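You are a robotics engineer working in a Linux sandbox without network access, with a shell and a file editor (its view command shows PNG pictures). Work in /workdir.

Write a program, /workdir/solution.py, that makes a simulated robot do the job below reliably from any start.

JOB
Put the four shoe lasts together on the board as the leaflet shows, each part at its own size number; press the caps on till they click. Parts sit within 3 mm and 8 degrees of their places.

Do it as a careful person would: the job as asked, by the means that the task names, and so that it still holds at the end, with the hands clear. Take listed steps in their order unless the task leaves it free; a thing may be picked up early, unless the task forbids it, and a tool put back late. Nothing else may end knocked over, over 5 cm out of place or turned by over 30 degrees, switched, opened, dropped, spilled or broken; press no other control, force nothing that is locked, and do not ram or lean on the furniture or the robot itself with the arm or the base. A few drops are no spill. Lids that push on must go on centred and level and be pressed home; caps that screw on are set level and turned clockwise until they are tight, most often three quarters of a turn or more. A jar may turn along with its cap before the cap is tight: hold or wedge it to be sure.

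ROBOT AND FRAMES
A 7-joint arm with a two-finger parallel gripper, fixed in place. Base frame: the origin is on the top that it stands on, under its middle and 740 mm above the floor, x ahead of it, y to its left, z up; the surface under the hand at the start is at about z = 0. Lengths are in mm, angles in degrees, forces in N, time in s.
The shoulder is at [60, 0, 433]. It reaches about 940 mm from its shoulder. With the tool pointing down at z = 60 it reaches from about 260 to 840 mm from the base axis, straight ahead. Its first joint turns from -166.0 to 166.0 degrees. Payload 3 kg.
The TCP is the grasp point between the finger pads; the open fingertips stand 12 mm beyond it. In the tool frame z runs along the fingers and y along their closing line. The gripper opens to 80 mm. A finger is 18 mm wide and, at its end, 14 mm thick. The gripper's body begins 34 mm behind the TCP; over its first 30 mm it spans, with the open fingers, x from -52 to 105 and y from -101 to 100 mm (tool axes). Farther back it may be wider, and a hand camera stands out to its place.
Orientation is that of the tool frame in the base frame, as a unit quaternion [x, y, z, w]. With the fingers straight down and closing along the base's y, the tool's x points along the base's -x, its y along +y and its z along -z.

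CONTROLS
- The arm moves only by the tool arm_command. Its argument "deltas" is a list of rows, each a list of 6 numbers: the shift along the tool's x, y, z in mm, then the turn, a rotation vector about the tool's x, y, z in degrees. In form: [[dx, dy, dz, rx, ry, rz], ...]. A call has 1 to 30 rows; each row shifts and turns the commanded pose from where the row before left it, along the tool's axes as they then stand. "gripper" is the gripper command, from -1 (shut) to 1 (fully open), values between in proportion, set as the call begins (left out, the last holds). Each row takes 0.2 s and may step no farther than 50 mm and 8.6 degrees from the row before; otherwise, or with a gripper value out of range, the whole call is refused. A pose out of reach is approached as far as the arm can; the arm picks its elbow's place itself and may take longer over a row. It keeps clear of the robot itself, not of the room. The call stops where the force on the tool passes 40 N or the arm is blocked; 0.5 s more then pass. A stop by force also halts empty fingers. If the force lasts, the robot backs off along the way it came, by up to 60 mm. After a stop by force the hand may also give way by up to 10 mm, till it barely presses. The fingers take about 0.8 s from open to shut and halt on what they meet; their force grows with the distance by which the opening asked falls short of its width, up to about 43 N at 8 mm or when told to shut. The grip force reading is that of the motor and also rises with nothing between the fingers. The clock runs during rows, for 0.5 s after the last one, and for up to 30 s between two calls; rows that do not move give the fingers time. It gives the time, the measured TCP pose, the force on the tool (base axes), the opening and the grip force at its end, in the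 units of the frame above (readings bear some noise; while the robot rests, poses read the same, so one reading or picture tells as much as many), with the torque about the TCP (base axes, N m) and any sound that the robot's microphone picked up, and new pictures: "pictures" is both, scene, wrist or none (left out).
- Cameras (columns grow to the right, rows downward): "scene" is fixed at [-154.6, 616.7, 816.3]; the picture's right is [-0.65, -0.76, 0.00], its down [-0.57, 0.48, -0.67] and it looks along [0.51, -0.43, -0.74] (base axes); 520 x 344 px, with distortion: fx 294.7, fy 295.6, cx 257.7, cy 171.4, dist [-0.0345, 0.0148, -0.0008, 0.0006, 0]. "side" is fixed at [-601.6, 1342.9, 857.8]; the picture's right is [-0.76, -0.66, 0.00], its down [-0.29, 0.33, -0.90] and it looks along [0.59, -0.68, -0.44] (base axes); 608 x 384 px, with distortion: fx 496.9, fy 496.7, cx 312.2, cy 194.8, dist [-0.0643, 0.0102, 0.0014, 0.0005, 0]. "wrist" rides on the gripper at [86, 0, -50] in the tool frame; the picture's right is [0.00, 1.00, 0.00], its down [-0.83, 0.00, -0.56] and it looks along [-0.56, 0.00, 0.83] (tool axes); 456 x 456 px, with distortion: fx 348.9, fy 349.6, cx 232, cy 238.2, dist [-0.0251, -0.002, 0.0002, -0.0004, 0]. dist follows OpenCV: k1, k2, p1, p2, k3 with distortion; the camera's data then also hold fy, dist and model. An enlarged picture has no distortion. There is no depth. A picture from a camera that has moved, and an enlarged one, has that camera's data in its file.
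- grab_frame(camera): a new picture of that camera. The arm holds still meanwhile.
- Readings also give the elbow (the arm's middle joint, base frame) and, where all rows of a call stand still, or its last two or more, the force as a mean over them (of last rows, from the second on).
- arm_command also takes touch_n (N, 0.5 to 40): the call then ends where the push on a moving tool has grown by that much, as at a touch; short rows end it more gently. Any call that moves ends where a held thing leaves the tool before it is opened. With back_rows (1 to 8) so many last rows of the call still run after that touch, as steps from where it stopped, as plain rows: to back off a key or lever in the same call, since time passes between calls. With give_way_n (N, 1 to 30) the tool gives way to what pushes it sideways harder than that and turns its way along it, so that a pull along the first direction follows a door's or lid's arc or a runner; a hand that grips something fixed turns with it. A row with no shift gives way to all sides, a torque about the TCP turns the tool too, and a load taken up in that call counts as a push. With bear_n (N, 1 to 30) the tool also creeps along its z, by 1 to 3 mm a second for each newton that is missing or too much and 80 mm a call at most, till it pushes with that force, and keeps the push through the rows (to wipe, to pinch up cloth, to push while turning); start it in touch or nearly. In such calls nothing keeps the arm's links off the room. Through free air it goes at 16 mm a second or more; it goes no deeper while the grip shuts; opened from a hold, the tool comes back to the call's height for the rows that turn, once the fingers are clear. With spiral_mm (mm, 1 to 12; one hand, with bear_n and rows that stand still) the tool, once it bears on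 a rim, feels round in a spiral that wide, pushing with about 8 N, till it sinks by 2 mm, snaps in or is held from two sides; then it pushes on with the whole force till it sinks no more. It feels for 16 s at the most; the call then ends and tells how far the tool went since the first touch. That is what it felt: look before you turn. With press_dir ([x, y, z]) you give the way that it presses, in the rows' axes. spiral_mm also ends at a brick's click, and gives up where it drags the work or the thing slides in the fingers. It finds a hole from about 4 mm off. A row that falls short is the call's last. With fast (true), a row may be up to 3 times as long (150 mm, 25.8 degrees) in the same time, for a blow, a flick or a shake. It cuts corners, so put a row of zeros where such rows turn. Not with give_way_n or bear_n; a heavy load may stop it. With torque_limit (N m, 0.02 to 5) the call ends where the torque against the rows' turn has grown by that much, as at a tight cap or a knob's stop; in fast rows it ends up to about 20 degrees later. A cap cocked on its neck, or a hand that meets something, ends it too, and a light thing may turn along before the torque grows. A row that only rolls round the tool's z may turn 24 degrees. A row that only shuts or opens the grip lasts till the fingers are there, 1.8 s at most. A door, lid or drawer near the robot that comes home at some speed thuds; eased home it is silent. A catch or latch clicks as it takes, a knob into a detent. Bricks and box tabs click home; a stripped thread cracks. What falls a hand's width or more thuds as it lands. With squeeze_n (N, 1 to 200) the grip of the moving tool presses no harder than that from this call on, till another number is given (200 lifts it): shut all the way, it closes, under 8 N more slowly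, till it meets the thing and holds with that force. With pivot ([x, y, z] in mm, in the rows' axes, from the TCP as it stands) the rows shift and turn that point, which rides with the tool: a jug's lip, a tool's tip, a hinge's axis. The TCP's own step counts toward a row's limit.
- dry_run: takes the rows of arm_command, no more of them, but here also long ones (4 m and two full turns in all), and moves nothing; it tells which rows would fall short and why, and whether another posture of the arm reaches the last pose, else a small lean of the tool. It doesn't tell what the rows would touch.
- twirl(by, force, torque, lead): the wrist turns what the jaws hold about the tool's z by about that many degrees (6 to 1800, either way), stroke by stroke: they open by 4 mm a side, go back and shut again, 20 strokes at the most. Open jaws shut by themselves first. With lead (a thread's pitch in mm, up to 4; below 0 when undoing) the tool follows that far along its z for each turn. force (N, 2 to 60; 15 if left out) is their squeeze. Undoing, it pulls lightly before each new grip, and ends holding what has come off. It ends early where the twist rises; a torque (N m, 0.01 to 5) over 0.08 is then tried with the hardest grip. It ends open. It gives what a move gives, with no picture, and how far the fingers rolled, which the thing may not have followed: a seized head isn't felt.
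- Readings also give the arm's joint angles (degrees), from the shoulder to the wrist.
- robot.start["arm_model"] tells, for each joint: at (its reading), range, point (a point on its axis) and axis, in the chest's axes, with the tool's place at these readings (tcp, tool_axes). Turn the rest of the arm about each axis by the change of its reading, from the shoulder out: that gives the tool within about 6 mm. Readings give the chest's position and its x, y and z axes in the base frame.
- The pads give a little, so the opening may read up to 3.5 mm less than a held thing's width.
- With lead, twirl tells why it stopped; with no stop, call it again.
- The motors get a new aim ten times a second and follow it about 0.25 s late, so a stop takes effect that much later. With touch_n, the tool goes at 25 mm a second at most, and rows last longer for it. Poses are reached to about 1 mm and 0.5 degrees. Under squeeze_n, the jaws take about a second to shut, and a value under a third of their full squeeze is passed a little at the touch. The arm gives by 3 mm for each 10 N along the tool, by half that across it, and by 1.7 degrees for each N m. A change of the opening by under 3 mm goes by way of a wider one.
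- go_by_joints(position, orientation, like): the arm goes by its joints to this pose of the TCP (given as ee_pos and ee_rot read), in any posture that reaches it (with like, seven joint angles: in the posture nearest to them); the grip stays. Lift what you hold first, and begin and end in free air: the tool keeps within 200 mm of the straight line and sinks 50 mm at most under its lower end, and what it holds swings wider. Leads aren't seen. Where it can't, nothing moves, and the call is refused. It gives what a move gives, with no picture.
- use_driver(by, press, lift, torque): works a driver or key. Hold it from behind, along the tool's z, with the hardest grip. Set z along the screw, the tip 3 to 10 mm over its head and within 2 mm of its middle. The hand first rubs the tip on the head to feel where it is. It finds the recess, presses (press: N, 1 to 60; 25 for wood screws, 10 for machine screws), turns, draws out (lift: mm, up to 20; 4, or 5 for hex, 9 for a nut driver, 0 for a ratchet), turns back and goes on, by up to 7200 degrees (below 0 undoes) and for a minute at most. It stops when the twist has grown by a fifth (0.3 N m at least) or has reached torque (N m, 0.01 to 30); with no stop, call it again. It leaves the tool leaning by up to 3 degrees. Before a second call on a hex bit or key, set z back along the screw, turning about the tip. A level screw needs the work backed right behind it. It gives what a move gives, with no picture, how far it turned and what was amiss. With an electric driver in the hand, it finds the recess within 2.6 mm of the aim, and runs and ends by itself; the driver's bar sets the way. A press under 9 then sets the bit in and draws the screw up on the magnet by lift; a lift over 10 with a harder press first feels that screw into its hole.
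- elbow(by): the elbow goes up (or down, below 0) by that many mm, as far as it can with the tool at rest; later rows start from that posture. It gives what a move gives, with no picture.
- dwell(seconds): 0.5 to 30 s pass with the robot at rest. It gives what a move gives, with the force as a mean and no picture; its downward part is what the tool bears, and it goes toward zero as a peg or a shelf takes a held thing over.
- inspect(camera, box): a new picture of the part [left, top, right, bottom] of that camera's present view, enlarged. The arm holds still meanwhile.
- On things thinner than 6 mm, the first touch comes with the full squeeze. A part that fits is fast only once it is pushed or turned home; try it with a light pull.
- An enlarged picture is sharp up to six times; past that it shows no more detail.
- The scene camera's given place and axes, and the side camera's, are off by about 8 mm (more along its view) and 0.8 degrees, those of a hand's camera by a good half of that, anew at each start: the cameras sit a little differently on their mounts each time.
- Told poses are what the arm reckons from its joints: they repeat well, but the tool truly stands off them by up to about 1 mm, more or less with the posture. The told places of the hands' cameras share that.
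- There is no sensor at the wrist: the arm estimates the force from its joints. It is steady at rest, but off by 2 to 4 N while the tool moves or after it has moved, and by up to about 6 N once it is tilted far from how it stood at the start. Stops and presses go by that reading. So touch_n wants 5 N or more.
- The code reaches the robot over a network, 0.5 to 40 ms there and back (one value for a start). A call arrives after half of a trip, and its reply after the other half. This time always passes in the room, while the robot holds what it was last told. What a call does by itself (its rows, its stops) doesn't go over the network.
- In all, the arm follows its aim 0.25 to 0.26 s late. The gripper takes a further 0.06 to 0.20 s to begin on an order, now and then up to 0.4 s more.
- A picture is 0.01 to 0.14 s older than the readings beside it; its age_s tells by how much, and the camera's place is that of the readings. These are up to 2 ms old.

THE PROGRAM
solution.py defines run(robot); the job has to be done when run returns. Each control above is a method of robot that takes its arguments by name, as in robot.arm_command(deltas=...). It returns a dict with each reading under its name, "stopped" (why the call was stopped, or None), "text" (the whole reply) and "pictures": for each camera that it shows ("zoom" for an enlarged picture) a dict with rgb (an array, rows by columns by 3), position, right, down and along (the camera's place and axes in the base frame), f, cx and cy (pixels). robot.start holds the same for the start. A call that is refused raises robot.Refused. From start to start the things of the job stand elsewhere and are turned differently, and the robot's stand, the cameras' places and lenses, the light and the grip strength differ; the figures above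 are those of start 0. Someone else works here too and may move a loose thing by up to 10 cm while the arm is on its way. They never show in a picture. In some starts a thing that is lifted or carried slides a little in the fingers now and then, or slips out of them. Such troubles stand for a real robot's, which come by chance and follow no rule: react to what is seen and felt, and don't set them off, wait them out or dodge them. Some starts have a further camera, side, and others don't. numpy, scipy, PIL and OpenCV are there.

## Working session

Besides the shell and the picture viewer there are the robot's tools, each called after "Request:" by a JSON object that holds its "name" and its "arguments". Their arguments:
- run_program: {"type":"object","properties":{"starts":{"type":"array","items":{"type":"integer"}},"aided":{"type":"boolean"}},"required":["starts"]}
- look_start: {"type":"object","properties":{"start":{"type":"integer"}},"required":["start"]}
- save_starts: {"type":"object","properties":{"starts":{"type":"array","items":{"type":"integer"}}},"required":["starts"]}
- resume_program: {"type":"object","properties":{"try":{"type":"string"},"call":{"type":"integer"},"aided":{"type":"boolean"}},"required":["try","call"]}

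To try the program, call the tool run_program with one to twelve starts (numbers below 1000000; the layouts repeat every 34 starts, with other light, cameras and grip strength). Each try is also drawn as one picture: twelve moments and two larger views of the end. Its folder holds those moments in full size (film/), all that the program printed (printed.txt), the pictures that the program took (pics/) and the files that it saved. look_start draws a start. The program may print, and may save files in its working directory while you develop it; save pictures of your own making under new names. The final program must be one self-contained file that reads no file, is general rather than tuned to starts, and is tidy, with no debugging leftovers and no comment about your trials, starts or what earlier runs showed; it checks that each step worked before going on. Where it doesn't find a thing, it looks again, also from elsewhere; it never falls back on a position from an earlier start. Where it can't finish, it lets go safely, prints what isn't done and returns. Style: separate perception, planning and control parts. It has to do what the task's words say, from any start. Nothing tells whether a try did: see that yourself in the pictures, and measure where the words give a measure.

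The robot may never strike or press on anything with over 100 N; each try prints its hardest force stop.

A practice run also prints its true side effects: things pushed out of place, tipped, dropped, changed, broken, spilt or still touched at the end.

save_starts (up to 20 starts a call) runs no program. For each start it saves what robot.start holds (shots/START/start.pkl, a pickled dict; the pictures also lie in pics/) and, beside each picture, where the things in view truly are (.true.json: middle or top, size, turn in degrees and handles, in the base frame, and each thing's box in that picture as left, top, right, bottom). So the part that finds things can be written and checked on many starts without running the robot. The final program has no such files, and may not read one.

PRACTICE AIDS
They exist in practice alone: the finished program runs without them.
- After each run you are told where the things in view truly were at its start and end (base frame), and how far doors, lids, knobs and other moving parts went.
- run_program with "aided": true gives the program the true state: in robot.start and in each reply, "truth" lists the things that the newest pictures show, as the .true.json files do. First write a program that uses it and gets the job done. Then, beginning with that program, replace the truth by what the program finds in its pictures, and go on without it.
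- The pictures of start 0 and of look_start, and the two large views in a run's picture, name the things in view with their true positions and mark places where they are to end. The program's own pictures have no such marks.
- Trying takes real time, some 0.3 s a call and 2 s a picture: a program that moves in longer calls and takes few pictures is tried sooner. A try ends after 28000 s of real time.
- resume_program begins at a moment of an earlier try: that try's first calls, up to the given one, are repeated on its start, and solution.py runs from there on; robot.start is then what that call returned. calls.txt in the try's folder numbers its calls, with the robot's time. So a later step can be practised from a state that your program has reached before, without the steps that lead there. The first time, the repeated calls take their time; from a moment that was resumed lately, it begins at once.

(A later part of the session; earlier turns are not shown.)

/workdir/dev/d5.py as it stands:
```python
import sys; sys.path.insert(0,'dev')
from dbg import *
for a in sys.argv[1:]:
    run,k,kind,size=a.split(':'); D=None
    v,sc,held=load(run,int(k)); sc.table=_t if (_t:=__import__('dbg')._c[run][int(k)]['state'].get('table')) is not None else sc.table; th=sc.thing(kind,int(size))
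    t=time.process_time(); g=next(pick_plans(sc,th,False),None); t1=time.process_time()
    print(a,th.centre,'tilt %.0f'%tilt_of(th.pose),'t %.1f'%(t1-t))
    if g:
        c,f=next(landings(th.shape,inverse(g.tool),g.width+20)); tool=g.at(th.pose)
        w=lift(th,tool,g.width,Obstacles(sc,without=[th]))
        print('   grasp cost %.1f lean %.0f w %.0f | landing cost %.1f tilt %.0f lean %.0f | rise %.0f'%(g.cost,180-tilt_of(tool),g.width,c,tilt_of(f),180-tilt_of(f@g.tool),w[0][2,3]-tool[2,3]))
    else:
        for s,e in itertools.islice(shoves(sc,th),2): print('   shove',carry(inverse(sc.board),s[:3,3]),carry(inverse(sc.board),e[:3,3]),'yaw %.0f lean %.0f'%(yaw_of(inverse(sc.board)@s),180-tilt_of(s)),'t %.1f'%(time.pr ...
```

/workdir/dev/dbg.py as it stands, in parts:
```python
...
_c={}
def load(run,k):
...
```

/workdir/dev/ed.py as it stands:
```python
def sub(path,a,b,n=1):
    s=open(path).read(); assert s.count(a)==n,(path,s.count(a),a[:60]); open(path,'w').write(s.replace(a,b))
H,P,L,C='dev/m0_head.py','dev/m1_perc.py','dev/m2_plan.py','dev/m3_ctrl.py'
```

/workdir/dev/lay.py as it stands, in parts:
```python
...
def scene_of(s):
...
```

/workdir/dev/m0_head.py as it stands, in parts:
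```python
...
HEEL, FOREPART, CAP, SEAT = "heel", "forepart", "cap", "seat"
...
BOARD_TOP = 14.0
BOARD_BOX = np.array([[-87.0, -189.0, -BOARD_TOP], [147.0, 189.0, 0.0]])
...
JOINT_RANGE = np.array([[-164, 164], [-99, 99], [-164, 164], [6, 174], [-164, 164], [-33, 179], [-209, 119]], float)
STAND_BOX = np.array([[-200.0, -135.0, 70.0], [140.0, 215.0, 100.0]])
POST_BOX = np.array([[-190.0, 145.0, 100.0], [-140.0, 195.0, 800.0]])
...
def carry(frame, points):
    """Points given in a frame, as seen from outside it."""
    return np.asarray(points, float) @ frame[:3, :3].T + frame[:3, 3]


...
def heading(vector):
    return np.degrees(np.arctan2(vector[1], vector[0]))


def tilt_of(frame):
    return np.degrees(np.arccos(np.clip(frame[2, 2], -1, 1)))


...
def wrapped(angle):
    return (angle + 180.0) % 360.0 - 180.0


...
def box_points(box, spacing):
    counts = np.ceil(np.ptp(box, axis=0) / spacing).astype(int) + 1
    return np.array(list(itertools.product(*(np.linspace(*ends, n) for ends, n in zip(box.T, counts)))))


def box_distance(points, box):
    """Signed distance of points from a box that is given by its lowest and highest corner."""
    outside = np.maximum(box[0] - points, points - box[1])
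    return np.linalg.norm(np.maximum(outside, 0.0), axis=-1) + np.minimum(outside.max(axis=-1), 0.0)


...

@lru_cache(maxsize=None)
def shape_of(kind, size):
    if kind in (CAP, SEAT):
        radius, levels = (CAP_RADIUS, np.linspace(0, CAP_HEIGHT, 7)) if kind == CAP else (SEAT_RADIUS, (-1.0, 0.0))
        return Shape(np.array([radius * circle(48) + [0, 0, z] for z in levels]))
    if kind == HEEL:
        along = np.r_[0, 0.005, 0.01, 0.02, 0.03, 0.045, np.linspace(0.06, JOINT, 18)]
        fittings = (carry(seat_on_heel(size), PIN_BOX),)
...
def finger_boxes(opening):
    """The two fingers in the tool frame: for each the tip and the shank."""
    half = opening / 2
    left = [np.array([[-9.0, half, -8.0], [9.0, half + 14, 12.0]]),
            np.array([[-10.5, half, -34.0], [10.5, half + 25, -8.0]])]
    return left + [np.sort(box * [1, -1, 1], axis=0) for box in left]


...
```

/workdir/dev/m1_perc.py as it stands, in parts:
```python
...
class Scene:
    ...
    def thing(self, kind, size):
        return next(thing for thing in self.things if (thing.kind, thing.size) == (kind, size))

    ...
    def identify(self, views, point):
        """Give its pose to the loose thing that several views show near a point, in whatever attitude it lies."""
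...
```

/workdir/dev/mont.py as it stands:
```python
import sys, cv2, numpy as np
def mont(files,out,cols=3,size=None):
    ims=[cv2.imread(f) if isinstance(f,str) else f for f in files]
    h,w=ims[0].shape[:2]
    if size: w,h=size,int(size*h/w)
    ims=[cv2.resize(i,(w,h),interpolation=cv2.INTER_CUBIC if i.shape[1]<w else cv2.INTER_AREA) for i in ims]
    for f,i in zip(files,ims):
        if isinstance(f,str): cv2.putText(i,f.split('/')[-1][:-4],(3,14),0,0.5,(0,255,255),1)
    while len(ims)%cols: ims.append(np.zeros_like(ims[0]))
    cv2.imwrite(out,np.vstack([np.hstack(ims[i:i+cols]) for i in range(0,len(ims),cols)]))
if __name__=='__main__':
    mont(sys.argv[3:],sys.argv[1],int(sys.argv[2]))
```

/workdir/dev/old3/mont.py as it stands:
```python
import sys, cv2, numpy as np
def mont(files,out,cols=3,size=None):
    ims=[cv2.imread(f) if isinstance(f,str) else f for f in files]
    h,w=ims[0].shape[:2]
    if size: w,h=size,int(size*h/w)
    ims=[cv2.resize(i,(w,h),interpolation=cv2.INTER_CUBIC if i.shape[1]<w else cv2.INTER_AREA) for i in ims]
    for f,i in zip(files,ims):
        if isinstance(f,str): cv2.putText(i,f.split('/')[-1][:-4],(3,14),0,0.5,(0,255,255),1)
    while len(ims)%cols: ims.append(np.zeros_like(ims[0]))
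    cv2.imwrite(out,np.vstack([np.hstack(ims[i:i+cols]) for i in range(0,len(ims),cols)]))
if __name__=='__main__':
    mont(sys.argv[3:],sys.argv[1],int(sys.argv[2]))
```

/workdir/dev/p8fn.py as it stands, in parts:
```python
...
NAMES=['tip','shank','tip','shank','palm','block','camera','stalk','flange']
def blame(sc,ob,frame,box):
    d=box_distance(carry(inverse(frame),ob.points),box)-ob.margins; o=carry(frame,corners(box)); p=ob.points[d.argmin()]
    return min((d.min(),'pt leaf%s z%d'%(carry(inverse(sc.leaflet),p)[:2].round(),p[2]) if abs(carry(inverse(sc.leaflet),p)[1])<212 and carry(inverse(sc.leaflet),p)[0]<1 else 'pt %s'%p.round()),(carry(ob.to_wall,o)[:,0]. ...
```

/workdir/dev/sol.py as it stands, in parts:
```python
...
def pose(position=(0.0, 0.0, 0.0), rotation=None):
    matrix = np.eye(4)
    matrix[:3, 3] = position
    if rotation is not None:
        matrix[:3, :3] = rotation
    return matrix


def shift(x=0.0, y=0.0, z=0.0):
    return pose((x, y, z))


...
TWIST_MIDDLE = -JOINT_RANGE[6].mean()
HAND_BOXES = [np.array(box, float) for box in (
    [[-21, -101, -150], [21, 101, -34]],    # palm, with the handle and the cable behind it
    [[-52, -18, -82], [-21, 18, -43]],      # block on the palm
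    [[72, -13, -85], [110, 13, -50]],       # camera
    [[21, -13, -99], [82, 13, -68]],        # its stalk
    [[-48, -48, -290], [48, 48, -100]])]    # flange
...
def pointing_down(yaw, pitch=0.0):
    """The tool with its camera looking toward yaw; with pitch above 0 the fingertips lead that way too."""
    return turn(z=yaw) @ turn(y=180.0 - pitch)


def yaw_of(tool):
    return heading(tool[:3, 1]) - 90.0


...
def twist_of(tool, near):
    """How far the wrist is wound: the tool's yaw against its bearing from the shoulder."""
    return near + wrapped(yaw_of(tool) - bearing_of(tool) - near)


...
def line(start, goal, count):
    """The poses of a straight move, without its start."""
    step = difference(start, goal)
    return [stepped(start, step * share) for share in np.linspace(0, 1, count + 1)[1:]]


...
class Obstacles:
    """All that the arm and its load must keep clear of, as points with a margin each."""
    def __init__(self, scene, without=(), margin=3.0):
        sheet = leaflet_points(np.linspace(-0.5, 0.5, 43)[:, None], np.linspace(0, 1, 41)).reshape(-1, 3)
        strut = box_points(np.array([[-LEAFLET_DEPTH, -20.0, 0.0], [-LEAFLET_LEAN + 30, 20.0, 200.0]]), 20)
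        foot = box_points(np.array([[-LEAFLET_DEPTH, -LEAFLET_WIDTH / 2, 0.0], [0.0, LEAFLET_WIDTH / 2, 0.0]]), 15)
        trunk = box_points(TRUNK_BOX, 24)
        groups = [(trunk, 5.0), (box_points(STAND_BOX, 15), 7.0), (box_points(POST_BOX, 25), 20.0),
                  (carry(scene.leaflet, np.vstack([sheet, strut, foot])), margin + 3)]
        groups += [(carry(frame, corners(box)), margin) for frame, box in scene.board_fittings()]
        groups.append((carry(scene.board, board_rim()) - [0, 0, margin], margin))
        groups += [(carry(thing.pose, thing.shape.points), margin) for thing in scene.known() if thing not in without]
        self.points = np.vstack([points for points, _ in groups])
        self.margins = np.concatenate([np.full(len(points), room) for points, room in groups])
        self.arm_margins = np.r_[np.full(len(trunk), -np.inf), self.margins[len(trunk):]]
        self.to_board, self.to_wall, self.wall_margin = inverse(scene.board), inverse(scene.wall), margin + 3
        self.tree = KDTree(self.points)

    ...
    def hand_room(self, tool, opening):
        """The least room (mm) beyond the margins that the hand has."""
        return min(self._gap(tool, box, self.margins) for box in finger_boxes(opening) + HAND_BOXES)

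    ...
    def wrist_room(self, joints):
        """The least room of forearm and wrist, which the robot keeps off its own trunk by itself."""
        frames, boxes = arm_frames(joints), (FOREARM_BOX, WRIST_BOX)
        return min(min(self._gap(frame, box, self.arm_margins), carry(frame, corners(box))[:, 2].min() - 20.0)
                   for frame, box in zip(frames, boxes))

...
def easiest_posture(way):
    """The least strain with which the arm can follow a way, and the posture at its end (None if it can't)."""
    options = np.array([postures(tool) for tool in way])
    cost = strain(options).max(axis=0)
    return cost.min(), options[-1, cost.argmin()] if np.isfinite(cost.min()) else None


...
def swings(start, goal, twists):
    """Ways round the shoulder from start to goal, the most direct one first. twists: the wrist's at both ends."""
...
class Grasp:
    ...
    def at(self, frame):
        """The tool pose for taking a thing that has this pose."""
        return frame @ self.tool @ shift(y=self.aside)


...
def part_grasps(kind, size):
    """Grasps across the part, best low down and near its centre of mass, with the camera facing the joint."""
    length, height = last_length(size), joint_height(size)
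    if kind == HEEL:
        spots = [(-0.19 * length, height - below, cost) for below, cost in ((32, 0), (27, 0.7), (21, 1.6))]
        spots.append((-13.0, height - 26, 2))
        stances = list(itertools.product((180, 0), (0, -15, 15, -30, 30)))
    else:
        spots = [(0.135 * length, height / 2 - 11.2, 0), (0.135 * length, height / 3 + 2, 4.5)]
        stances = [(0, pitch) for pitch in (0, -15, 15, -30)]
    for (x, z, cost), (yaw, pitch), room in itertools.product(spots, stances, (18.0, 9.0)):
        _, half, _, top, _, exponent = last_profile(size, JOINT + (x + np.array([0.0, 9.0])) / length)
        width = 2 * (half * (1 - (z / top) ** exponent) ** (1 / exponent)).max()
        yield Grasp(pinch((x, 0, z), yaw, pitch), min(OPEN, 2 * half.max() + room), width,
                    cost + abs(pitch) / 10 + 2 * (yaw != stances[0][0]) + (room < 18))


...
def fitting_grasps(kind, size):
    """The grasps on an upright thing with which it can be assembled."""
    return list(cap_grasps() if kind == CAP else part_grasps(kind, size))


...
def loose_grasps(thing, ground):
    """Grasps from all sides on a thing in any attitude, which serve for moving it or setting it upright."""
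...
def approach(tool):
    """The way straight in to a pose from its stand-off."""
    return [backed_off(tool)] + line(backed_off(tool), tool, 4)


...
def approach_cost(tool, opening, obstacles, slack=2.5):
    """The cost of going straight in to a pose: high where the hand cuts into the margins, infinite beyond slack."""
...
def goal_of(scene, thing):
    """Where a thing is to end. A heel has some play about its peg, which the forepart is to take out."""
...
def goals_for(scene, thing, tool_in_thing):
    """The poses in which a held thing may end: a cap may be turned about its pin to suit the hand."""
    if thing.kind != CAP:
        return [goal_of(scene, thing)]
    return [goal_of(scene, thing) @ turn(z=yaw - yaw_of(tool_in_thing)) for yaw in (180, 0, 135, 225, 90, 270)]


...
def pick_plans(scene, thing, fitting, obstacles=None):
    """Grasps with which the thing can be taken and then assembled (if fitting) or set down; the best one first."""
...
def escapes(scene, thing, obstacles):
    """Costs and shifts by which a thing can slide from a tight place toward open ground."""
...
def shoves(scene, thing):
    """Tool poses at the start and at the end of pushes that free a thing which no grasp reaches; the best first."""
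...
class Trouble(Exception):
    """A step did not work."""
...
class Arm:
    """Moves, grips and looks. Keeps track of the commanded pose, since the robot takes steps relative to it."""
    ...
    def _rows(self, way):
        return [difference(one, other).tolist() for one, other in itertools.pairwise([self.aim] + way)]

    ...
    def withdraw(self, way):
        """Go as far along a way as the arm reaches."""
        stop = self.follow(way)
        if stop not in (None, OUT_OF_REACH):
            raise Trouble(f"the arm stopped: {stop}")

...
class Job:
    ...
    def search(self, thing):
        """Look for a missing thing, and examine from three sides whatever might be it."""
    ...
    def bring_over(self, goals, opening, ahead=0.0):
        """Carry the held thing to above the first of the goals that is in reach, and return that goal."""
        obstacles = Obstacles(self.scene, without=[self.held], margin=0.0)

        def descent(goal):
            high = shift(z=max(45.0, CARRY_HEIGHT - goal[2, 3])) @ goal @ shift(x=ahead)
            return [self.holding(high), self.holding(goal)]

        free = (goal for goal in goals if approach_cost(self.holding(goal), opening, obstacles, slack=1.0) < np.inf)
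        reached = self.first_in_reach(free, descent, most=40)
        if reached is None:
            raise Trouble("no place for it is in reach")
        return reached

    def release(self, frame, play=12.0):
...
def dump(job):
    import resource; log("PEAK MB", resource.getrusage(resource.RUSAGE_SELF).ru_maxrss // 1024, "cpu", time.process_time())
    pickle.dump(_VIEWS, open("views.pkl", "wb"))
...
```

```bash
cd /workdir && cat dev/m4_dev.py dev/build.sh dev/p8fn.py; cat > dev/x5.py <<'EOF'


def run(robot):
    import pickle, re
    arm = Arm(robot); out = []
    arm.withdraw([shift(z=300 - arm.pose[2, 3]) @ arm.pose])
    def go(tool):
        arm.withdraw(next(swings(arm.pose, tool, (twist_of(arm.pose, -arm.joints[6]), twist_of(tool, TWIST_MIDDLE)))))
    def probe(name, tool):
        top = shift(z=170 - tool[2, 3]) @ tool
        way = line(arm.aim, top, 6) + line(top, tool, 1)
        text = robot.dry_run(deltas=arm._rows(way))["text"]
        m = re.search(r"row (\d+): ([^;]*); short by ([\d.]+) mm and ([\d.]+)", text)
        out.append((name, tool, text))
        print(name, tool[:3, 3].round(1), m.groups() if m else "ok")
    # the side y = 215, at x = 60
    for name, yaw, ys in (("block", -90, np.arange(255, 290, 2.5)), ("palm", 0, np.arange(305, 340, 2.5)), ("camera", 90, np.arange(315, 350, 2.5))):
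        go(shift(60, 400, 300) @ pointing_down(yaw if yaw != -90 else 270))
        go(shift(60, 340, 220) @ pointing_down(yaw))
        print(name, arm.joints)
        for y in ys:
            probe(name, shift(60, y, 25) @ pointing_down(yaw))
    # the corner
    go(shift(260, 280, 240) @ pointing_down(-135))
    print(arm.joints)
    for pitch in (0, 8):
        for d in np.arange(-10, 22, 2.5):
            probe(f"corner{pitch}", shift(192.6 + d * .707, 217.7 + d * .707, 40) @ pointing_down(-135, pitch))
    print(out[-1][2]); print(out[-20][2]); print(out[0][2])
    pickle.dump(out, open("probe.pkl", "wb"))
EOF
sh dev/build.sh; cat dev/sol.py dev/x5.py > solution.py
```

```text
import pickle, time
_LOG = []; _VIEWS = []
def log(*a):
    with np.printoptions(precision=2, suppress=True, linewidth=200):
        _LOG.append(" ".join(f"{x:.2f}" if isinstance(x, float) else str(x) for x in a))
    open("log.txt", "a").write(_LOG[-1] + "\n")
_JOB = []
def keep(arm, view):
    if arm.reply['time'] > 3600: raise RuntimeError('practice time cap')
    import copy
    job = _JOB[0] if _JOB else None
    st = None
    if job and job.scene:
        st = dict(things=[(t.kind, t.size, t.pose, t.placed) for t in job.scene.things], board=job.scene.board, leaflet=job.scene.leaflet, wall=job.scene.wall, table=job.scene.table,
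                  held=job.held and (job.held.kind, job.held.size), in_hand=job.in_hand)
    pic = dict(rgb=view.raw.astype(np.uint8), f=view.focal[0], fy=view.focal[1], cx=view.middle[0] + .5, cy=view.middle[1] + .5, dist=view.distortion,
               position=view.told[:3, 3], right=view.told[:3, 0], down=view.told[:3, 1], along=view.told[:3, 2])
    _VIEWS.append(dict(pic=pic, opening=arm.opening, mount=arm.mount_error, gains=arm.gains, state=st, t=arm.reply["time"]))
    log(f"  [view {len(_VIEWS) - 1} t={arm.reply['time']}]")
def dump(job):
    import resource; log("PEAK MB", resource.getrusage(resource.RUSAGE_SELF).ru_maxrss // 1024, "cpu", time.process_time())
    pickle.dump(_VIEWS, open("views.pkl", "wb"))
_init = Job.__init__
def _new(self, robot):
    _init(self, robot); _JOB.append(self)
Job.__init__ = _new
def dev_swing(arm, q0, t0, goal):
    dq = arm.joints - q0
    pts = np.array([tool_of(q0 + dq * s)[:3, 3] for s in np.linspace(0, 1, 12)])
    want = 0.8 + max(np.linalg.norm(np.diff(pts, axis=0), axis=1).sum() / 260, np.abs(dq).max() / 43)
    took = arm.reply["time"] - t0
    if arm.reply["stopped"] or np.abs(arm.joints - goal).max() > 8:
        log(" SWING", q0, goal, arm.joints, arm.reply["stopped"], arm.opening)
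    log(f"  [swing {took:.1f} {want:.1f}]")
cd /workdir; cat dev/m0_head.py dev/m1_perc.py dev/m2_plan.py dev/m3_ctrl.py dev/m4_dev.py > dev/sol.py
if [ "$1" = final ]; then cat dev/m0_head.py dev/m1_perc.py dev/m2_plan.py dev/m3_ctrl.py | grep -v '#DEV$' > solution.py; else cp dev/sol.py solution.py; fi
python -c "import sys; sys.path.insert(0,'dev'); import sol"
import sys,collections; sys.path.insert(0,'dev')
from lay import *
NAMES=['tip','shank','tip','shank','palm','block','camera','stalk','flange']
def blame(sc,ob,frame,box):
    d=box_distance(carry(inverse(frame),ob.points),box)-ob.margins; o=carry(frame,corners(box)); p=ob.points[d.argmin()]
    return min((d.min(),'pt leaf%s z%d'%(carry(inverse(sc.leaflet),p)[:2].round(),p[2]) if abs(carry(inverse(sc.leaflet),p)[1])<212 and carry(inverse(sc.leaflet),p)[0]<1 else 'pt %s'%p.round()),(carry(ob.to_wall,o)[:,0].min()-ob.wall_margin,'wall'),(o[:,2].min()-1,'table'),(box_distance(carry(ob.to_board,o),BOARD_BOX).min()-1,'board'))
```

Request:
{"name": "run_program", "arguments": {"starts": [30], "aided": true}}

```text
start 30: the program ran to its end; ended at 31 s after 78 calls; force stops 0; side effects: none; picture: runs/026_start30/film.png
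truly, at the start (base frame, mm): heel block middle [416.0, -180.0, 30.0], turned -64.0 degrees; last forepart middle [157.0, 347.0, 25.0], turned 78.0 degrees; heel block middle [-85.0, 304.0, 32.0], turned -147.0 degrees; last forepart middle [682.0, -138.0, 27.0], turned -102.0 degrees; heel block middle [318.0, -159.0, 33.0], turned -79.0 degrees; last forepart middle [209.0, 471.0, 28.0], turned 104.0 degrees; heel block middle [127.0, 553.0, 35.0], turned 85.0 degrees; last forepart middle [573.0, -6.0, 30.0], turned 168.0 degrees; size cap middle [-10.0, 350.0, 6.0], turned 36.0 degrees; size cap middle [393.0, -311.0, 6.0], turned -102.0 degrees; size cap middle [548.0, -115.0, 6.0], turned 40.0 degrees; size cap middle [-70.0, 421.0, 6.0], turned -108.0 degrees; leaflet middle [467.0, 297.0, 133.0], turned -45.0 degrees
truly, at the end (base frame, mm): heel block middle [416.0, -180.0, 30.0], turned -64.0 degrees; last forepart middle [157.0, 347.0, 25.0], turned 78.0 degrees; heel block middle [-85.0, 304.0, 32.0], turned -147.0 degrees; last forepart middle [682.0, -138.0, 27.0], turned -102.0 degrees; heel block middle [318.0, -159.0, 33.0], turned -79.0 degrees; last forepart middle [209.0, 471.0, 28.0], turned 104.0 degrees; heel block middle [127.0, 553.0, 35.0], turned 85.0 degrees; last forepart middle [573.0, -6.0, 30.0], turned 168.0 degrees; size cap middle [-10.0, 350.0, 6.0], turned 36.0 degrees; size cap middle [393.0, -311.0, 6.0], turned -102.0 degrees; size cap middle [548.0, -115.0, 6.0], turned 40.0 degrees; size cap middle [-70.0, 421.0, 6.0], turned -108.0 degrees; leaflet middle [467.0, 297.0, 133.0], turned -45.0 degrees
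89.1 214.2  40. ] ('6', 'joint 4, 7 at its end (1 is at the shoulder)', '21.0', '0.0')
corner0 [190.8 215.9  40. ] ('6', 'joint 4, 7 at its end (1 is at the shoulder)', '17.0', '0.0')
corner0 [192.6 217.7  40. ] ('6', 'joint 4, 7 at its end (1 is at the shoulder)', '11.0', '0.0')
corner0 [194.4 219.5  40. ] ('6', 'joint 4, 7 at its end (1 is at the shoulder)', '9.0', '0.0')
corner0 [196.1 221.2  40. ] ('6', 'joint 4, 7 at its end (1 is at the shoulder)', '5.0', '0.0')
corner0 [197.9 223.   40. ] ('7', 'joint 4, 7 at its end (1 is at the shoulder)', '115.0', '0.0')
corner0 [199.7 224.8  40. ] ('7', 'joint 4, 7 at its end (1 is at the shoulder)', '115.0', '0.0')
corner0 [201.4 226.5  40. ] ('7', 'joint 4, 7 at its end (1 is at the shoulder)', '115.0', '0.0')
corner0 [203.2 228.3  40. ] ('7', 'joint 4, 7 at its end (1 is at the shoulder)', '114.0', '0.0')
corner0 [205.  230.1  40. ] ('7', 'joint 4 at its end (1 is at the shoulder)', '125.0', '0.0')
corner0 [206.7 231.8  40. ] ('7', 'joint 4 at its end (1 is at the shoulder)', '125.0', '0.0')
corner8 [185.5 210.6  40. ] ('7', 'joint 3, 7 at its end (1 is at the shoulder)', '78.0', '0.0')
corner8 [187.3 212.4  40. ] ('7', 'joint 3, 7 at its end (1 is at the shoulder)', '78.0', '0.0')
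corner8 [189.1 214.2  40. ] ('7', 'joint 3, 7 at its end (1 is at the shoulder)', '77.0', '0.0')
corner8 [190.8 215.9  40. ] ('7', 'joint 3, 7 at its end (1 is at the shoulder)', '77.0', '0.0')
corner8 [192.6 217.7  40. ] ('7', 'joint 3, 7 at its end (1 is at the shoulder)', '76.0', '0.0')
corner8 [194.4 219.5  40. ] ('7', 'joint 3, 7 at its end (1 is at the shoulder)', '75.0', '0.0')
corner8 [196.1 221.2  40. ] ('7', 'joint 3, 7 at its end (1 is at the shoulder)', '74.0', '0.0')
corner8 [197.9 223.   40. ] ('7', 'joint 3, 7 at its end (1 is at the shoulder)', '73.0', '0.0')
corner8 [199.7 224.8  40. ] ok
corner8 [201.4 226.5  40. ] ok
corner8 [203.2 228.3  40. ] ok
corner8 [205.  230.1  40. ] ok
corner8 [206.7 231.8  40. ] ok
every row is in reach
would fall short: row 6, 7 (row 6: joint 4, 7 at its end (1 is at the shoulder); short by 5.0 mm and 0.0 degrees; no clear posture reaches the last pose from here; it does with the tool turned by [11.0, 11.0, 0.0] degrees about the base axes)
would fall short: row 5, 6, 7 (row 5: joint 4, 7 at its end (1 is at the shoulder); short by 15.0 mm and 0.0 degrees; no clear posture reaches the last pose from here; it does with the tool turned by [-21.0, -21.0, 0.0] degrees about the base axes)
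```

```bash
cd /workdir && sh dev/build.sh; cat runs/026_start30/printed.txt | cut -c1-150 | head -60
```

```text
block [  70.8   -8.1   21.5  166.9    8.2   21.  -185.4]
block [ 60. 255.  25.] ('5', 'joint 4, 7 at its end (1 is at the shoulder)', '15.0', '0.0')
block [ 60.  257.5  25. ] ('5', 'joint 4, 7 at its end (1 is at the shoulder)', '13.0', '0.0')
block [ 60. 260.  25.] ('5', 'joint 4, 7 at its end (1 is at the shoulder)', '9.0', '0.0')
block [ 60.  262.5  25. ] ('5', 'joint 4, 7 at its end (1 is at the shoulder)', '7.0', '0.0')
block [ 60. 265.  25.] ('5', 'joint 4, 7 at its end (1 is at the shoulder)', '4.0', '0.0')
block [ 60.  267.5  25. ] ('6', 'joint 4, 7 at its end (1 is at the shoulder)', '16.0', '0.0')
block [ 60. 270.  25.] ('6', 'joint 4, 7 at its end (1 is at the shoulder)', '13.0', '0.0')
block [ 60.  272.5  25. ] ('6', 'joint 4, 7 at its end (1 is at the shoulder)', '8.0', '0.0')
block [ 60. 275.  25.] ('6', 'joint 4, 7 at its end (1 is at the shoulder)', '4.0', '0.0')
block [ 60.  277.5  25. ] ('7', 'joint 4, 7 at its end (1 is at the shoulder)', '140.0', '0.0')
block [ 60. 280.  25.] ('7', 'joint 4, 7 at its end (1 is at the shoulder)', '141.0', '0.0')
block [ 60.  282.5  25. ] ('7', 'joint 4 at its end (1 is at the shoulder)', '142.0', '0.0')
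block [ 60. 285.  25.] ('6', 'joint 4 at its end (1 is at the shoulder)', '9.0', '0.0')
block [ 60.  287.5  25. ] ('6', 'joint 4 at its end (1 is at the shoulder)', '11.0', '0.0')
palm [ 28.4 -18.7  72.  164.7  41.4  27.3  61.5]
palm [ 60. 305.  25.] ('7', "the arm would meet the robot's body", '44.0', '0.0')
palm [ 60.  307.5  25. ] ('7', "the arm would meet the robot's body", '44.0', '0.0')
palm [ 60. 310.  25.] ('7', "the arm would meet the robot's body", '42.0', '0.0')
palm [ 60.  312.5  25. ] ('7', "the arm would meet the robot's body", '39.0', '0.0')
palm [ 60. 315.  25.] ('7', "the arm would meet the robot's body", '36.0', '0.0')
palm [ 60.  317.5  25. ] ('7', "the arm would meet the robot's body", '33.0', '0.0')
palm [ 60. 320.  25.] ok
palm [ 60.  322.5  25. ] ok
palm [ 60. 325.  25.] ok
palm [ 60.  327.5  25. ] ok
palm [ 60. 330.  25.] ok
palm [ 60.  332.5  25. ] ok
palm [ 60. 335.  25.] ok
palm [ 60.  337.5  25. ] ok
camera [ 43.9 -11.8  52.6 166.1  24.9  22.9 -17.1]
camera [ 60. 315.  25.] ('7', "the arm would meet the robot's body", '23.0', '0.0')
camera [ 60.  317.5  25. ] ('7', "the arm would meet the robot's body", '20.0', '0.0')
camera [ 60. 320.  25.] ('7', "the arm would meet the robot's body", '15.0', '0.0')
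camera [ 60.  322.5  25. ] ('7', "the arm would meet the robot's body", '12.0', '0.0')
camera [ 60. 325.  25.] ('7', "the arm would meet the robot's body", '8.0', '0.0')
camera [ 60.  327.5  25. ] ok
camera [ 60. 330.  25.] ok
camera [ 60.  332.5  25. ] ok
camera [ 60. 335.  25.] ok
camera [ 60.  337.5  25. ] ok
camera [ 60. 340.  25.] ok
camera [ 60.  342.5  25. ] ok
camera [ 60. 345.  25.] ok
camera [ 60.  347.5  25. ] ok
[  47.9  -11.9    7.4  166.3    3.4   25.8 -172.7]
corner0 [185.5 210.6  40. ] ('5', 'joint 4, 7 at its end (1 is at the shoulder)', '7.0', '0.0')
corner0 [187.3 212.4  40. ] ('6', 'joint 4, 7 at its end (1 is at the shoulder)', '22.0', '0.0')
corner0 [189.1 214.2  40. ] ('6', 'joint 4, 7 at its end (1 is at the shoulder)', '21.0', '0.0')
corner0 [190.8 215.9  40. ] ('6', 'joint 4, 7 at its end (1 is at the shoulder)', '17.0', '0.0')
corner0 [192.6 217.7  40. ] ('6', 'joint 4, 7 at its end (1 is at the shoulder)', '11.0', '0.0')
corner0 [194.4 219.5  40. ] ('6', 'joint 4, 7 at its end (1 is at the shoulder)', '9.0', '0.0')
corner0 [196.1 221.2  40. ] ('6', 'joint 4, 7 at its end (1 is at the shoulder)', '5.0', '0.0')
corner0 [197.9 223.   40. ] ('7', 'joint 4, 7 at its end (1 is at the shoulder)', '115.0', '0.0')
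corner0 [199.7 224.8  40. ] ('7', 'joint 4, 7 at its end (1 is at the shoulder)', '115.0', '0.0')
corner0 [201.4 226.5  40. ] ('7', 'joint 4, 7 at its end (1 is at the shoulder)', '115.0', '0.0')
corner0 [203.2 228.3  40. ] ('7', 'joint 4, 7 at its end (1 is at the shoulder)', '114.0', '0.0')
corner0 [205.  230.1  40. ] ('7', 'joint 4 at its end (1 is at the shoulder)', '125.0', '0.0')
corner0 [206.7 231.8  40. ] ('7', 'joint 4 at its end (1 is at the shoulder)', '125.0', '0.0')
corner8 [185.5 210.6  40. ] ('7', 'joint 3, 7 at its end (1 is at the shoulder)', '78.0', '0.0')
```

```bash
cd /workdir && python - <<'EOF'
import pickle
o=pickle.load(open('runs/026_start30/probe.pkl','rb'))
for n,t,x in o:
    if n.startswith('corner') or n=='block': print(n,t[:3,3].round(1),x[x.find('degrees;')+8:][:140] if 'degrees;' in x else x)
EOF
```

```text
block [ 60. 255.  25.]  no clear posture reaches the last pose from here; it does with the tool turned by [-21.0, -21.0, 0.0] degrees about the base axes)
block [ 60.  257.5  25. ]  no clear posture reaches the last pose from here; it does with the tool turned by [-15.0, 0.0, 0.0] degrees about the base axes)
block [ 60. 260.  25.]  no clear posture reaches the last pose from here; it does with the tool turned by [-11.0, -11.0, 0.0] degrees about the base axes)
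block [ 60.  262.5  25. ]  no clear posture reaches the last pose from here; it does with the tool turned by [-11.0, -11.0, 0.0] degrees about the base axes)
block [ 60. 265.  25.]  no clear posture reaches the last pose from here; it does with the tool turned by [-11.0, -11.0, 0.0] degrees about the base axes)
block [ 60.  267.5  25. ]  no clear posture reaches the last pose from here; it does with the tool turned by [-11.0, -11.0, 0.0] degrees about the base axes)
block [ 60. 270.  25.]  another posture of the arm reaches the last pose)
block [ 60.  272.5  25. ]  another posture of the arm reaches the last pose)
block [ 60. 275.  25.]  another posture of the arm reaches the last pose)
block [ 60.  277.5  25. ]  another posture of the arm reaches the last pose)
block [ 60. 280.  25.]  another posture of the arm reaches the last pose)
block [ 60.  282.5  25. ]  another posture of the arm reaches the last pose)
block [ 60. 285.  25.]  another posture of the arm reaches the last pose)
block [ 60.  287.5  25. ]  another posture of the arm reaches the last pose)
corner0 [185.5 210.6  40. ]  no clear posture reaches the last pose from here; it does with the tool turned by [0.0, 15.0, 0.0] degrees about the base axes)
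corner0 [187.3 212.4  40. ]  no clear posture reaches the last pose from here; it does with the tool turned by [-11.0, 11.0, 0.0] degrees about the base axes)
corner0 [189.1 214.2  40. ]  no clear posture reaches the last pose from here; it does with the tool turned by [11.0, 11.0, 0.0] degrees about the base axes)
corner0 [190.8 215.9  40. ]  no clear posture reaches the last pose from here; it does with the tool turned by [11.0, 11.0, 0.0] degrees about the base axes)
corner0 [192.6 217.7  40. ]  no clear posture reaches the last pose from here; it does with the tool turned by [11.0, 11.0, 0.0] degrees about the base axes)
corner0 [194.4 219.5  40. ]  no clear posture reaches the last pose from here; it does with the tool turned by [11.0, 11.0, 0.0] degrees about the base axes)
corner0 [196.1 221.2  40. ]  no clear posture reaches the last pose from here; it does with the tool turned by [11.0, 11.0, 0.0] degrees about the base axes)
corner0 [197.9 223.   40. ]  another posture of the arm reaches the last pose)
corner0 [199.7 224.8  40. ]  another posture of the arm reaches the last pose)
corner0 [201.4 226.5  40. ]  another posture of the arm reaches the last pose)
corner0 [203.2 228.3  40. ]  another posture of the arm reaches the last pose)
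corner0 [205.  230.1  40. ]  another posture of the arm reaches the last pose)
corner0 [206.7 231.8  40. ]  another posture of the arm reaches the last pose)
corner8 [185.5 210.6  40. ]  no clear posture reaches the last pose from here; it does with the tool turned by [11.0, 10.0, -2.0] degrees about the base axes)
corner8 [187.3 212.4  40. ]  no clear posture reaches the last pose from here; it does with the tool turned by [11.0, 10.0, -2.0] degrees about the base axes)
corner8 [189.1 214.2  40. ]  no clear posture reaches the last pose from here; it does with the tool turned by [11.0, 10.0, -2.0] degrees about the base axes)
corner8 [190.8 215.9  40. ]  no clear posture reaches the last pose from here; it does with the tool turned by [11.0, 10.0, -2.0] degrees about the base axes)
corner8 [192.6 217.7  40. ]  another posture of the arm reaches the last pose)
corner8 [194.4 219.5  40. ]  another posture of the arm reaches the last pose)
corner8 [196.1 221.2  40. ]  another posture of the arm reaches the last pose)
corner8 [197.9 223.   40. ]  another posture of the arm reaches the last pose)
corner8 [199.7 224.8  40. ] every row is in reach
corner8 [201.4 226.5  40. ] every row is in reach
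corner8 [203.2 228.3  40. ] every row is in reach
corner8 [205.  230.1  40. ] every row is in reach
corner8 [206.7 231.8  40. ] every row is in reach
```

```bash
cd /workdir && mkdir -p dev/old4 && cp dev/m*.py dev/old4/ && cat > /tmp/e1.py <<'EOF'
import sys; sys.path.insert(0,'dev')
from ed import *
sub(H,"STAND_BOX = np.array([[-200.0, -135.0, 70.0], [140.0, 215.0, 100.0]])","STAND_BOX = np.array([[-200.0, -135.0, 70.0], [145.0, 215.0, 100.0]])")
sub(L,'''@lru_cache(maxsize=None)
def board_rim():
    points = box_points(BOARD_BOX * [1, 1, 0.5], 7)
    return points[box_distance(points[:, :2], BOARD_BOX[:, :2]) > -1]


''','''def upper_rim(box, spacing):
    points = box_points(np.c_[box[:, :2], box[[1, 1], 2]], spacing)
    return points[box_distance(points[:, :2], box[:, :2]) > -1]


BOARD_RIM = np.vstack([upper_rim(BOARD_BOX, 7) - [0, 0, depth] for depth in (0, BOARD_TOP / 2)])
STAND_POINTS = np.vstack([box_points(STAND_BOX, 15), upper_rim(STAND_BOX, 3)])


''')
sub(L,"(box_points(STAND_BOX, 15), 7.0)","(STAND_POINTS, 6.0)")
sub(L,"carry(scene.board, board_rim())","carry(scene.board, BOARD_RIM)")
sub(L,'''        spots = [(0.135 * length, height / 2 - 11.2, 0), (0.135 * length, height / 3 + 2, 4.5)]
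        stances = [(0, pitch) for pitch in (0, -15, 15, -30)]
''','''        spots = [(share * length, z, aft + high) for share, aft in ((0.135, 0), (0.085, 1.5))
                 for z, high in ((height / 2 - 11.2, 0), (height / 3 + 2, 6))]
        stances = [(0, pitch) for pitch in (0, 8, -15, 15, -30)]
''')
sub(C,'''        if reached is None:
            raise Trouble("no place for it is in reach")
''','''        if reached is None:
            self.held.tried += 3 * self.held.tried[-1:]  # this speaks strongly against the grasp
            raise Trouble("no place for it is in reach")
''')
EOF
python /tmp/e1.py && sh dev/build.sh && cat > dev/p16.py <<'EOF'
import sys; sys.path.insert(0,'dev')
from lay import *
# the best fitting grasp by the goal alone, for every layout
for s in range(34):
    try: sc=scene_of(s)
    except KeyError: continue
    for th in sc.things: th.pose=None
    out=[]
    for th in sc.things:
        ob=Obstacles(sc,without=[th]); R=[]
        gs=sorted(fitting_grasps(th.kind,th.size),key=lambda g:g.cost)
        if th.kind==CAP: gs=[g for g in gs if abs(wrapped(yaw_of(g.tool)))<1]
        for g in gs:
            if R and g.cost>min(R)[0]: break
            c=min(approach_cost(goal@g.tool,g.width+10,ob,slack=1.5) for goal in goals_for(sc,th,g.tool))
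            R.append((c+g.cost,g.cost,tuple(g.tool[:3,3].round().tolist()),round(180-tilt_of(g.tool))))
        if min(R)[0]>0.9: out.append(f"{th} {min(R)[0]:.1f} {min(R)[1:]}")
        th.pose=goal_of(sc,th); th.placed=True
    print(s,sc.board[:2,3].round(),round(heading(sc.board[:,0])),out,flush=True)
EOF
export OMP_NUM_THREADS=1 OPENBLAS_NUM_THREADS=1; time python dev/p16.py
```

```text
0 [362.  86.] 180 ['cap 27 1.0 (0.0, (-0.0, 0.0, 14.0), 0)']
1 [308. 169.] 180 ['heel 27 1.1 (0.0, (-34.0, -0.0, 40.0), 0)', 'forepart 25 1.2 (0.0, (22.0, 0.0, 29.0), 0)', 'forepart 27 1.1 (0.0, (24.0, 0.0, 31.0), 0)', 'cap 27 1.6 (1.5, (1.0, 0.0, 16.0), 15)']
2 [209. 291.] -135 []
3 [288. -22.] 180 ['heel 23 1.2 (0.0, (-29.0, -0.0, 34.0), 0)', 'heel 25 1.3 (0.0, (-32.0, -0.0, 37.0), 0)', 'forepart 21 1.1 (0.0, (19.0, 0.0, 26.0), 0)', 'forepart 23 1.2 (0.0, (21.0, 0.0, 28.0), 0)', 'forepart 25 1.1 (0.0, (22.0, 0.0, 29.0), 0)', 'forepart 27 1.2 (0.0, (24.0, 0.0, 31.0), 0)', 'cap 21 1.5 (1.5, (-1.0, 0.0, 16.0), 15)', 'cap 23 1.6 (1.5, (-1.0, 0.0, 16.0), 15)', 'cap 25 1.5 (1.5, (1.0, 0.0, 16.0), 15)']
4 [ 349. -106.] 180 []
5 [356. 115.] 180 ['forepart 27 0.9 (0.0, (24.0, 0.0, 31.0), 0)']
6 [ 360. -100.] 180 []
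7 [356.  19.] 180 []
8 [317. 195.] -135 []
9 [298. 204.] -135 []
10 [347.  68.] 178 ['forepart 25 1.2 (0.0, (22.0, 0.0, 29.0), 0)', 'forepart 27 1.1 (0.0, (24.0, 0.0, 31.0), 0)']
11 [ 344. -158.] 136 []
12 [314.  68.] 179 ['forepart 23 1.1 (0.0, (21.0, 0.0, 28.0), 0)', 'forepart 25 1.1 (0.0, (22.0, 0.0, 29.0), 0)', 'forepart 27 1.1 (0.0, (24.0, 0.0, 31.0), 0)', 'cap 25 1.5 (1.5, (-1.0, 0.0, 16.0), 15)', 'cap 27 1.5 (0.0, (-0.0, 0.0, 14.0), 0)']
13 [341.  35.] -179 ['forepart 25 1.2 (0.0, (22.0, 0.0, 29.0), 0)']
14 [334.  29.] 180 ['forepart 23 1.2 (0.0, (21.0, 0.0, 28.0), 0)', 'forepart 25 1.1 (0.0, (22.0, 0.0, 29.0), 0)', 'forepart 27 0.9 (0.0, (24.0, 0.0, 31.0), 0)']
15 [360.  13.] 180 []
16 [308.  23.] 180 ['heel 25 1.0 (0.0, (-32.0, -0.0, 37.0), 0)', 'forepart 23 1.1 (0.0, (21.0, 0.0, 28.0), 0)', 'forepart 25 1.1 (0.0, (22.0, 0.0, 29.0), 0)', 'forepart 27 1.2 (0.0, (24.0, 0.0, 31.0), 0)', 'cap 23 1.5 (1.5, (1.0, 0.0, 16.0), 15)', 'cap 25 1.6 (1.5, (1.0, 0.0, 16.0), 15)']
17 [359. -58.] -179 []
18 [ 371. -111.] -179 []
19 [349. 122.] 180 ['forepart 27 1.2 (0.0, (24.0, 0.0, 31.0), 0)']
20 [358. 136.] 180 []
21 [362.  22.] 180 []
22 [350.  38.] 180 ['forepart 25 1.1 (0.0, (22.0, 0.0, 29.0), 0)']
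23 [ 333. -156.] 135 []
24 [ 277. -221.] 135 []
25 [296.  97.] 180 ['heel 25 1.2 (0.0, (-32.0, -0.0, 37.0), 0)', 'heel 27 1.3 (0.0, (-34.0, -0.0, 40.0), 0)', 'forepart 23 1.1 (0.0, (21.0, 0.0, 28.0), 0)', 'forepart 25 1.1 (0.0, (22.0, 0.0, 29.0), 0)', 'forepart 27 1.1 (0.0, (24.0, 0.0, 31.0), 0)', 'cap 23 1.1 (0.0, (-0.0, 0.0, 14.0), 0)', 'cap 25 1.6 (1.5, (1.0, 0.0, 16.0), 15)', 'cap 27 1.6 (1.5, (1.0, 0.0, 16.0), 15)']
26 [360.  86.] 180 []
27 [372. 121.] -179 []
28 [222. 276.] -135 []
29 [349.   7.] 180 ['forepart 25 1.0 (0.0, (22.0, 0.0, 29.0), 0)']
30 [305. 135.] -135 ['heel 21 1.5 (1.5, (-30.0, 0.0, 31.0), 15)', 'forepart 21 3.4 (0.8, (17.0, 0.0, 26.0), 8)', 'forepart 23 1.1 (0.0, (21.0, 0.0, 28.0), 0)', 'cap 21 1.1 (0.0, (-0.0, 0.0, 14.0), 0)', 'cap 23 1.1 (0.0, (-0.0, 0.0, 14.0), 0)']
31 [351. -48.] -179 ['forepart 23 1.0 (0.0, (21.0, 0.0, 28.0), 0)', 'cap 25 1.0 (0.0, (-0.0, 0.0, 14.0), 0)']
32 [364. -78.] 180 []
33 [355.  73.] 180 []
real	0m7.405s
user	0m7.383s
sys	0m0.020s
```

```bash
cd /workdir && export OMP_NUM_THREADS=1 OPENBLAS_NUM_THREADS=1; python dev/dbg.py 025_start30 144 147 148 149 150 151; python dev/d3.py 025_start30 151 forepart 21; python dev/d5.py 025_start30:151:forepart:21
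```

```text
Traceback (most recent call last):
  File "/workdir/dev/d3.py", line 5, in <module>
    v,sc,held=load(run,k); th=sc.thing(kind,size); print(th.pose[:3,3],tilt_of(th.pose), sc.board[:3,3],heading(sc.board[:,0]))
                                                         ~~~~~~~^^^^^^
TypeError: 'NoneType' object is not subscriptable
Traceback (most recent call last):
  File "/workdir/dev/d5.py", line 6, in <module>
    t=time.process_time(); g=next(pick_plans(sc,th,False),None); t1=time.process_time()
                                  ~~~~~~~~~~^^^^^^^^^^^^^
  File "/workdir/dev/sol.py", line 1456, in pick_plans
    return best_first([(grasp.cost + 2.5 * repeats(thing, grasp.tool), grasp) for grasp in grasps], effort)
                                                                                           ^^^^^^
  File "/workdir/dev/sol.py", line 1307, in loose_grasps
    for point, across, cost in pinch_lines(thing):
                               ~~~~~~~~~~~^^^^^^^
  File "/workdir/dev/sol.py", line 1276, in pinch_lines
    return [(carry(thing.pose, point), (thing.pose @ turn(x=roll, z=yaw))[:3, 1], aside + askew)
             ~~~~~^^^^^^^^^^^^^^^^^^^
  File "/workdir/dev/sol.py", line 101, in carry
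    return np.asarray(points, float) @ frame[:3, :3].T + frame[:3, 3]
                                       ~~~~~^^^^^^^^
TypeError: 'NoneType' object is not subscriptable
```

View /workdir/pics/a.png

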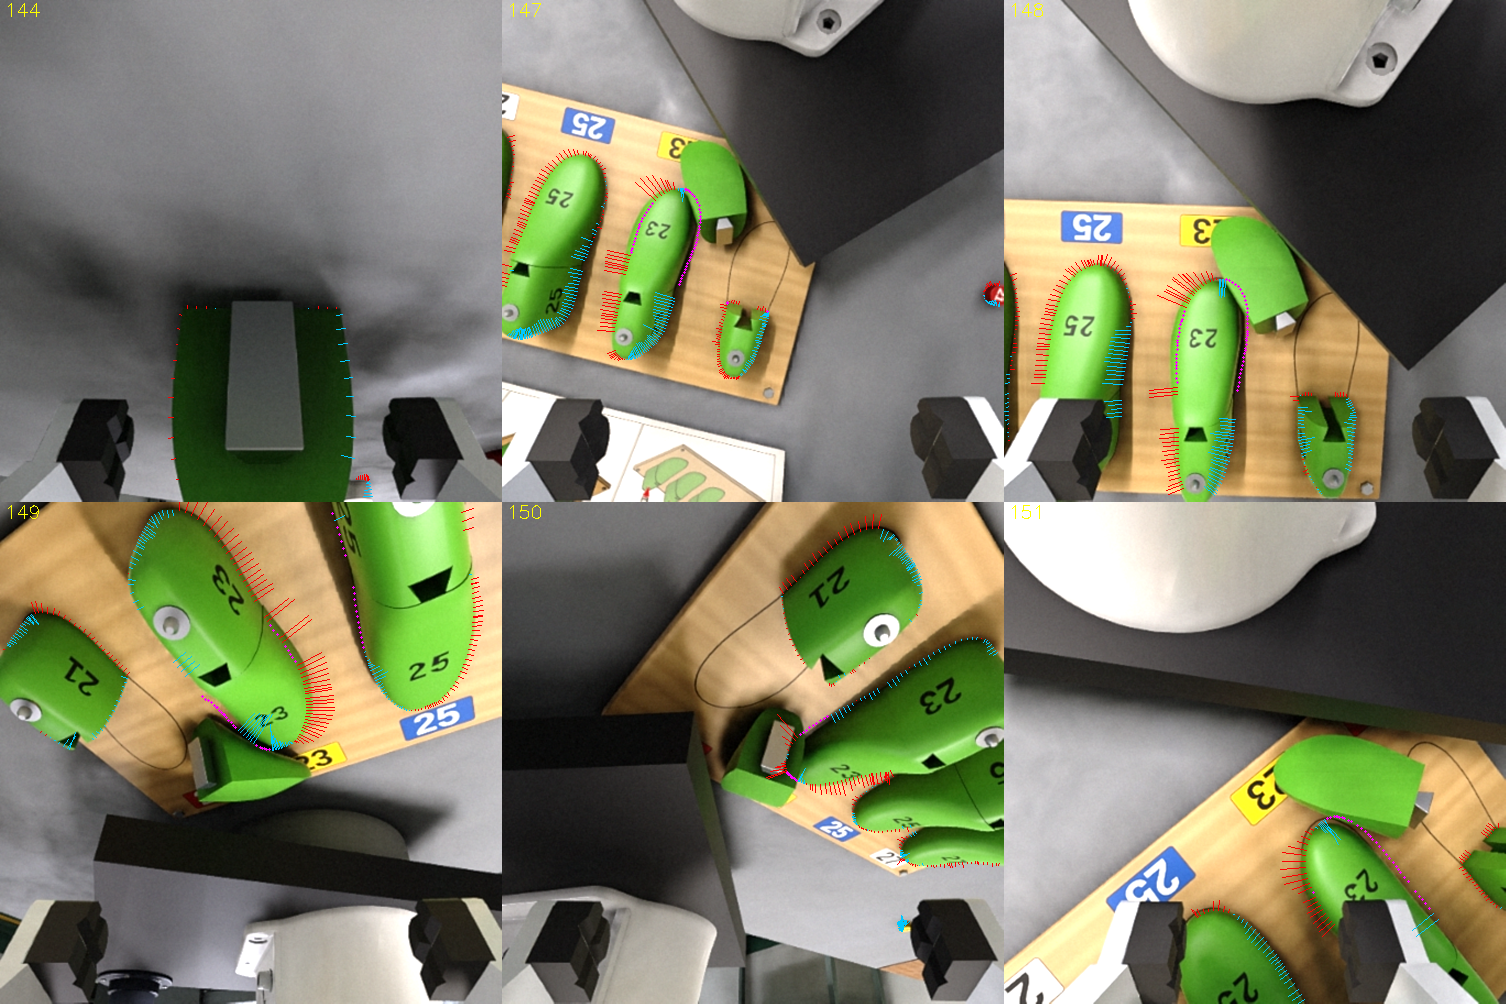

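```bash
cd /workdir && export OMP_NUM_THREADS=1 OPENBLAS_NUM_THREADS=1; cat > /tmp/t1.py <<'EOF'
import sys; sys.path.insert(0,'dev')
from dbg import *
import dbg
from p8fn import blame, NAMES
run='025_start30'
V=[load(run,k)[0] for k in (147,148,149,150)]; v,sc,_=load(run,150)
sc.table=dbg._c[run][150]['state']['table']
th=sc.thing(FOREPART,21); sc.identify(V,np.array([179,126,40.]))
print(th.pose,tilt_of(th.pose), th.centre)
ob=Obstacles(sc,without=[th]); R=[]
for g in loose_grasps(th,sc.ground):
    tool=g.at(th.pose); way=approach(tool)
    hr=min(ob.hand_room(w,g.opening) for w in way)
    c,j=easiest_posture(way[::2]) if hr>-25 else (np.inf,None)
    R.append((min(hr,ob.wrist_room(j) if j is not None else -99),hr,g,j))
for r,hr,g,j in sorted(R,key=lambda r:-r[0])[:8]:
    tool=g.at(th.pose)
    b=min((blame(sc,ob,w,box),n,k) for k,w in enumerate(approach(tool)) for box,n in zip(finger_boxes(g.opening)+HAND_BOXES,NAMES))
    print('    cost %.1f yaw %.0f up %.0f roll %.0f aside %.0f | %.1f %s %s k%d'%(g.cost,yaw_of(tool),np.degrees(np.arcsin(tool[2,0])),np.degrees(np.arcsin(tool[2,1])),g.aside,*b[0],b[1],b[2]), tool[:3,3], j if j is None else j.round())
print(next(pick_plans(sc,th,False),None))
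print(sorted(escapes(sc,th,ob),key=lambda e:e[0])[:10])
t=time.time()
for s,e in itertools.islice(shoves(sc,th),4): print('   shove',s[:3,3],e[:3,3],'yaw %.0f lean %.0f'%(yaw_of(s),180-tilt_of(s)))
print(time.time()-t)
EOF
python /tmp/t1.py
```

```text
[[ -0.26  -0.92   0.29 180.66]
 [ -0.87   0.35   0.33 150.51]
 [ -0.41  -0.16  -0.9   59.  ]
 [  0.     0.     0.     1.  ]] 153.80577383917102 [178.09 121.91  19.11]
    cost 9.6 yaw 37 up 40 roll 6 aside 0 | -9.4 pt [145. 215.  85.] palm k4 [185.85 136.63  39.9 ] [ 35.  35.   6. 157.   8.  28.  -6.]
    cost 10.6 yaw 37 up 40 roll 6 aside 0 | -9.4 pt [145. 215.  85.] palm k4 [185.85 136.63  39.9 ] [ 35.  35.   6. 157.   8.  28.  -6.]
    cost 9.5 yaw 37 up 35 roll 6 aside 0 | -10.2 pt [145. 215.  85.] palm k4 [186.25 136.1   39.84] [ 33.  34.   7. 161.   7.  21.  -6.]
    cost 10.5 yaw 37 up 35 roll 6 aside 0 | -10.2 pt [145. 215.  85.] palm k4 [186.25 136.1   39.84] [ 33.  34.   7. 161.   7.  21.  -6.]
    cost 12.7 yaw 37 up 45 roll 6 aside 0 | -11.4 pt [145. 206. 100.] palm k4 [180.88 120.46  45.31] [ 35.  35.   4. 157.   6.  34.  -6.]
    cost 13.7 yaw 37 up 45 roll 6 aside 0 | -11.4 pt [145. 206. 100.] palm k4 [180.88 120.46  45.31] [ 35.  35.   4. 157.   6.  34.  -6.]
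    cost 8.4 yaw 37 up 45 roll 6 aside 0 | -12.0 pt [145. 215.  85.] palm k4 [182.16 128.95  39.71] [ 36.  36.   4. 155.   7.  34.  -6.]
    cost 9.4 yaw 37 up 45 roll 6 aside 0 | -12.0 pt [145. 215.  85.] palm k4 [182.16 128.95  39.71] [ 36.  36.   4. 155.   7.  34.  -6.]
None
[(np.float64(-11.0), array([-51.62, 193.22,   0.  ])), (np.float64(-10.2), array([-61.94, 231.87,   0.  ])), (np.float64(-10.2), array([-119.85,  207.94,    0.  ])), (np.float64(-9.4), array([-72.27, 270.51,   0.  ])), (np.float64(-9.4), array([-139.82,  242.59,    0.  ])), (np.float64(-9.366146179340703), array([-99.87, 173.28,   0.  ])), (np.float64(-8.6), array([-159.79,  277.25,    0.  ])), (np.float64(-8.599999999999998), array([-82.59, 309.16,   0.  ])), (np.float64(-7.049599256619954), array([-41.3 , 154.58,   0.  ])), (np.float64(-6.445668219837338), array([10.38, 38.63,  0.  ]))]
   shove [166.47  53.48  46.9 ] [176.86  92.11  46.9 ] yaw 5 lean 42
5.217682361602783
```

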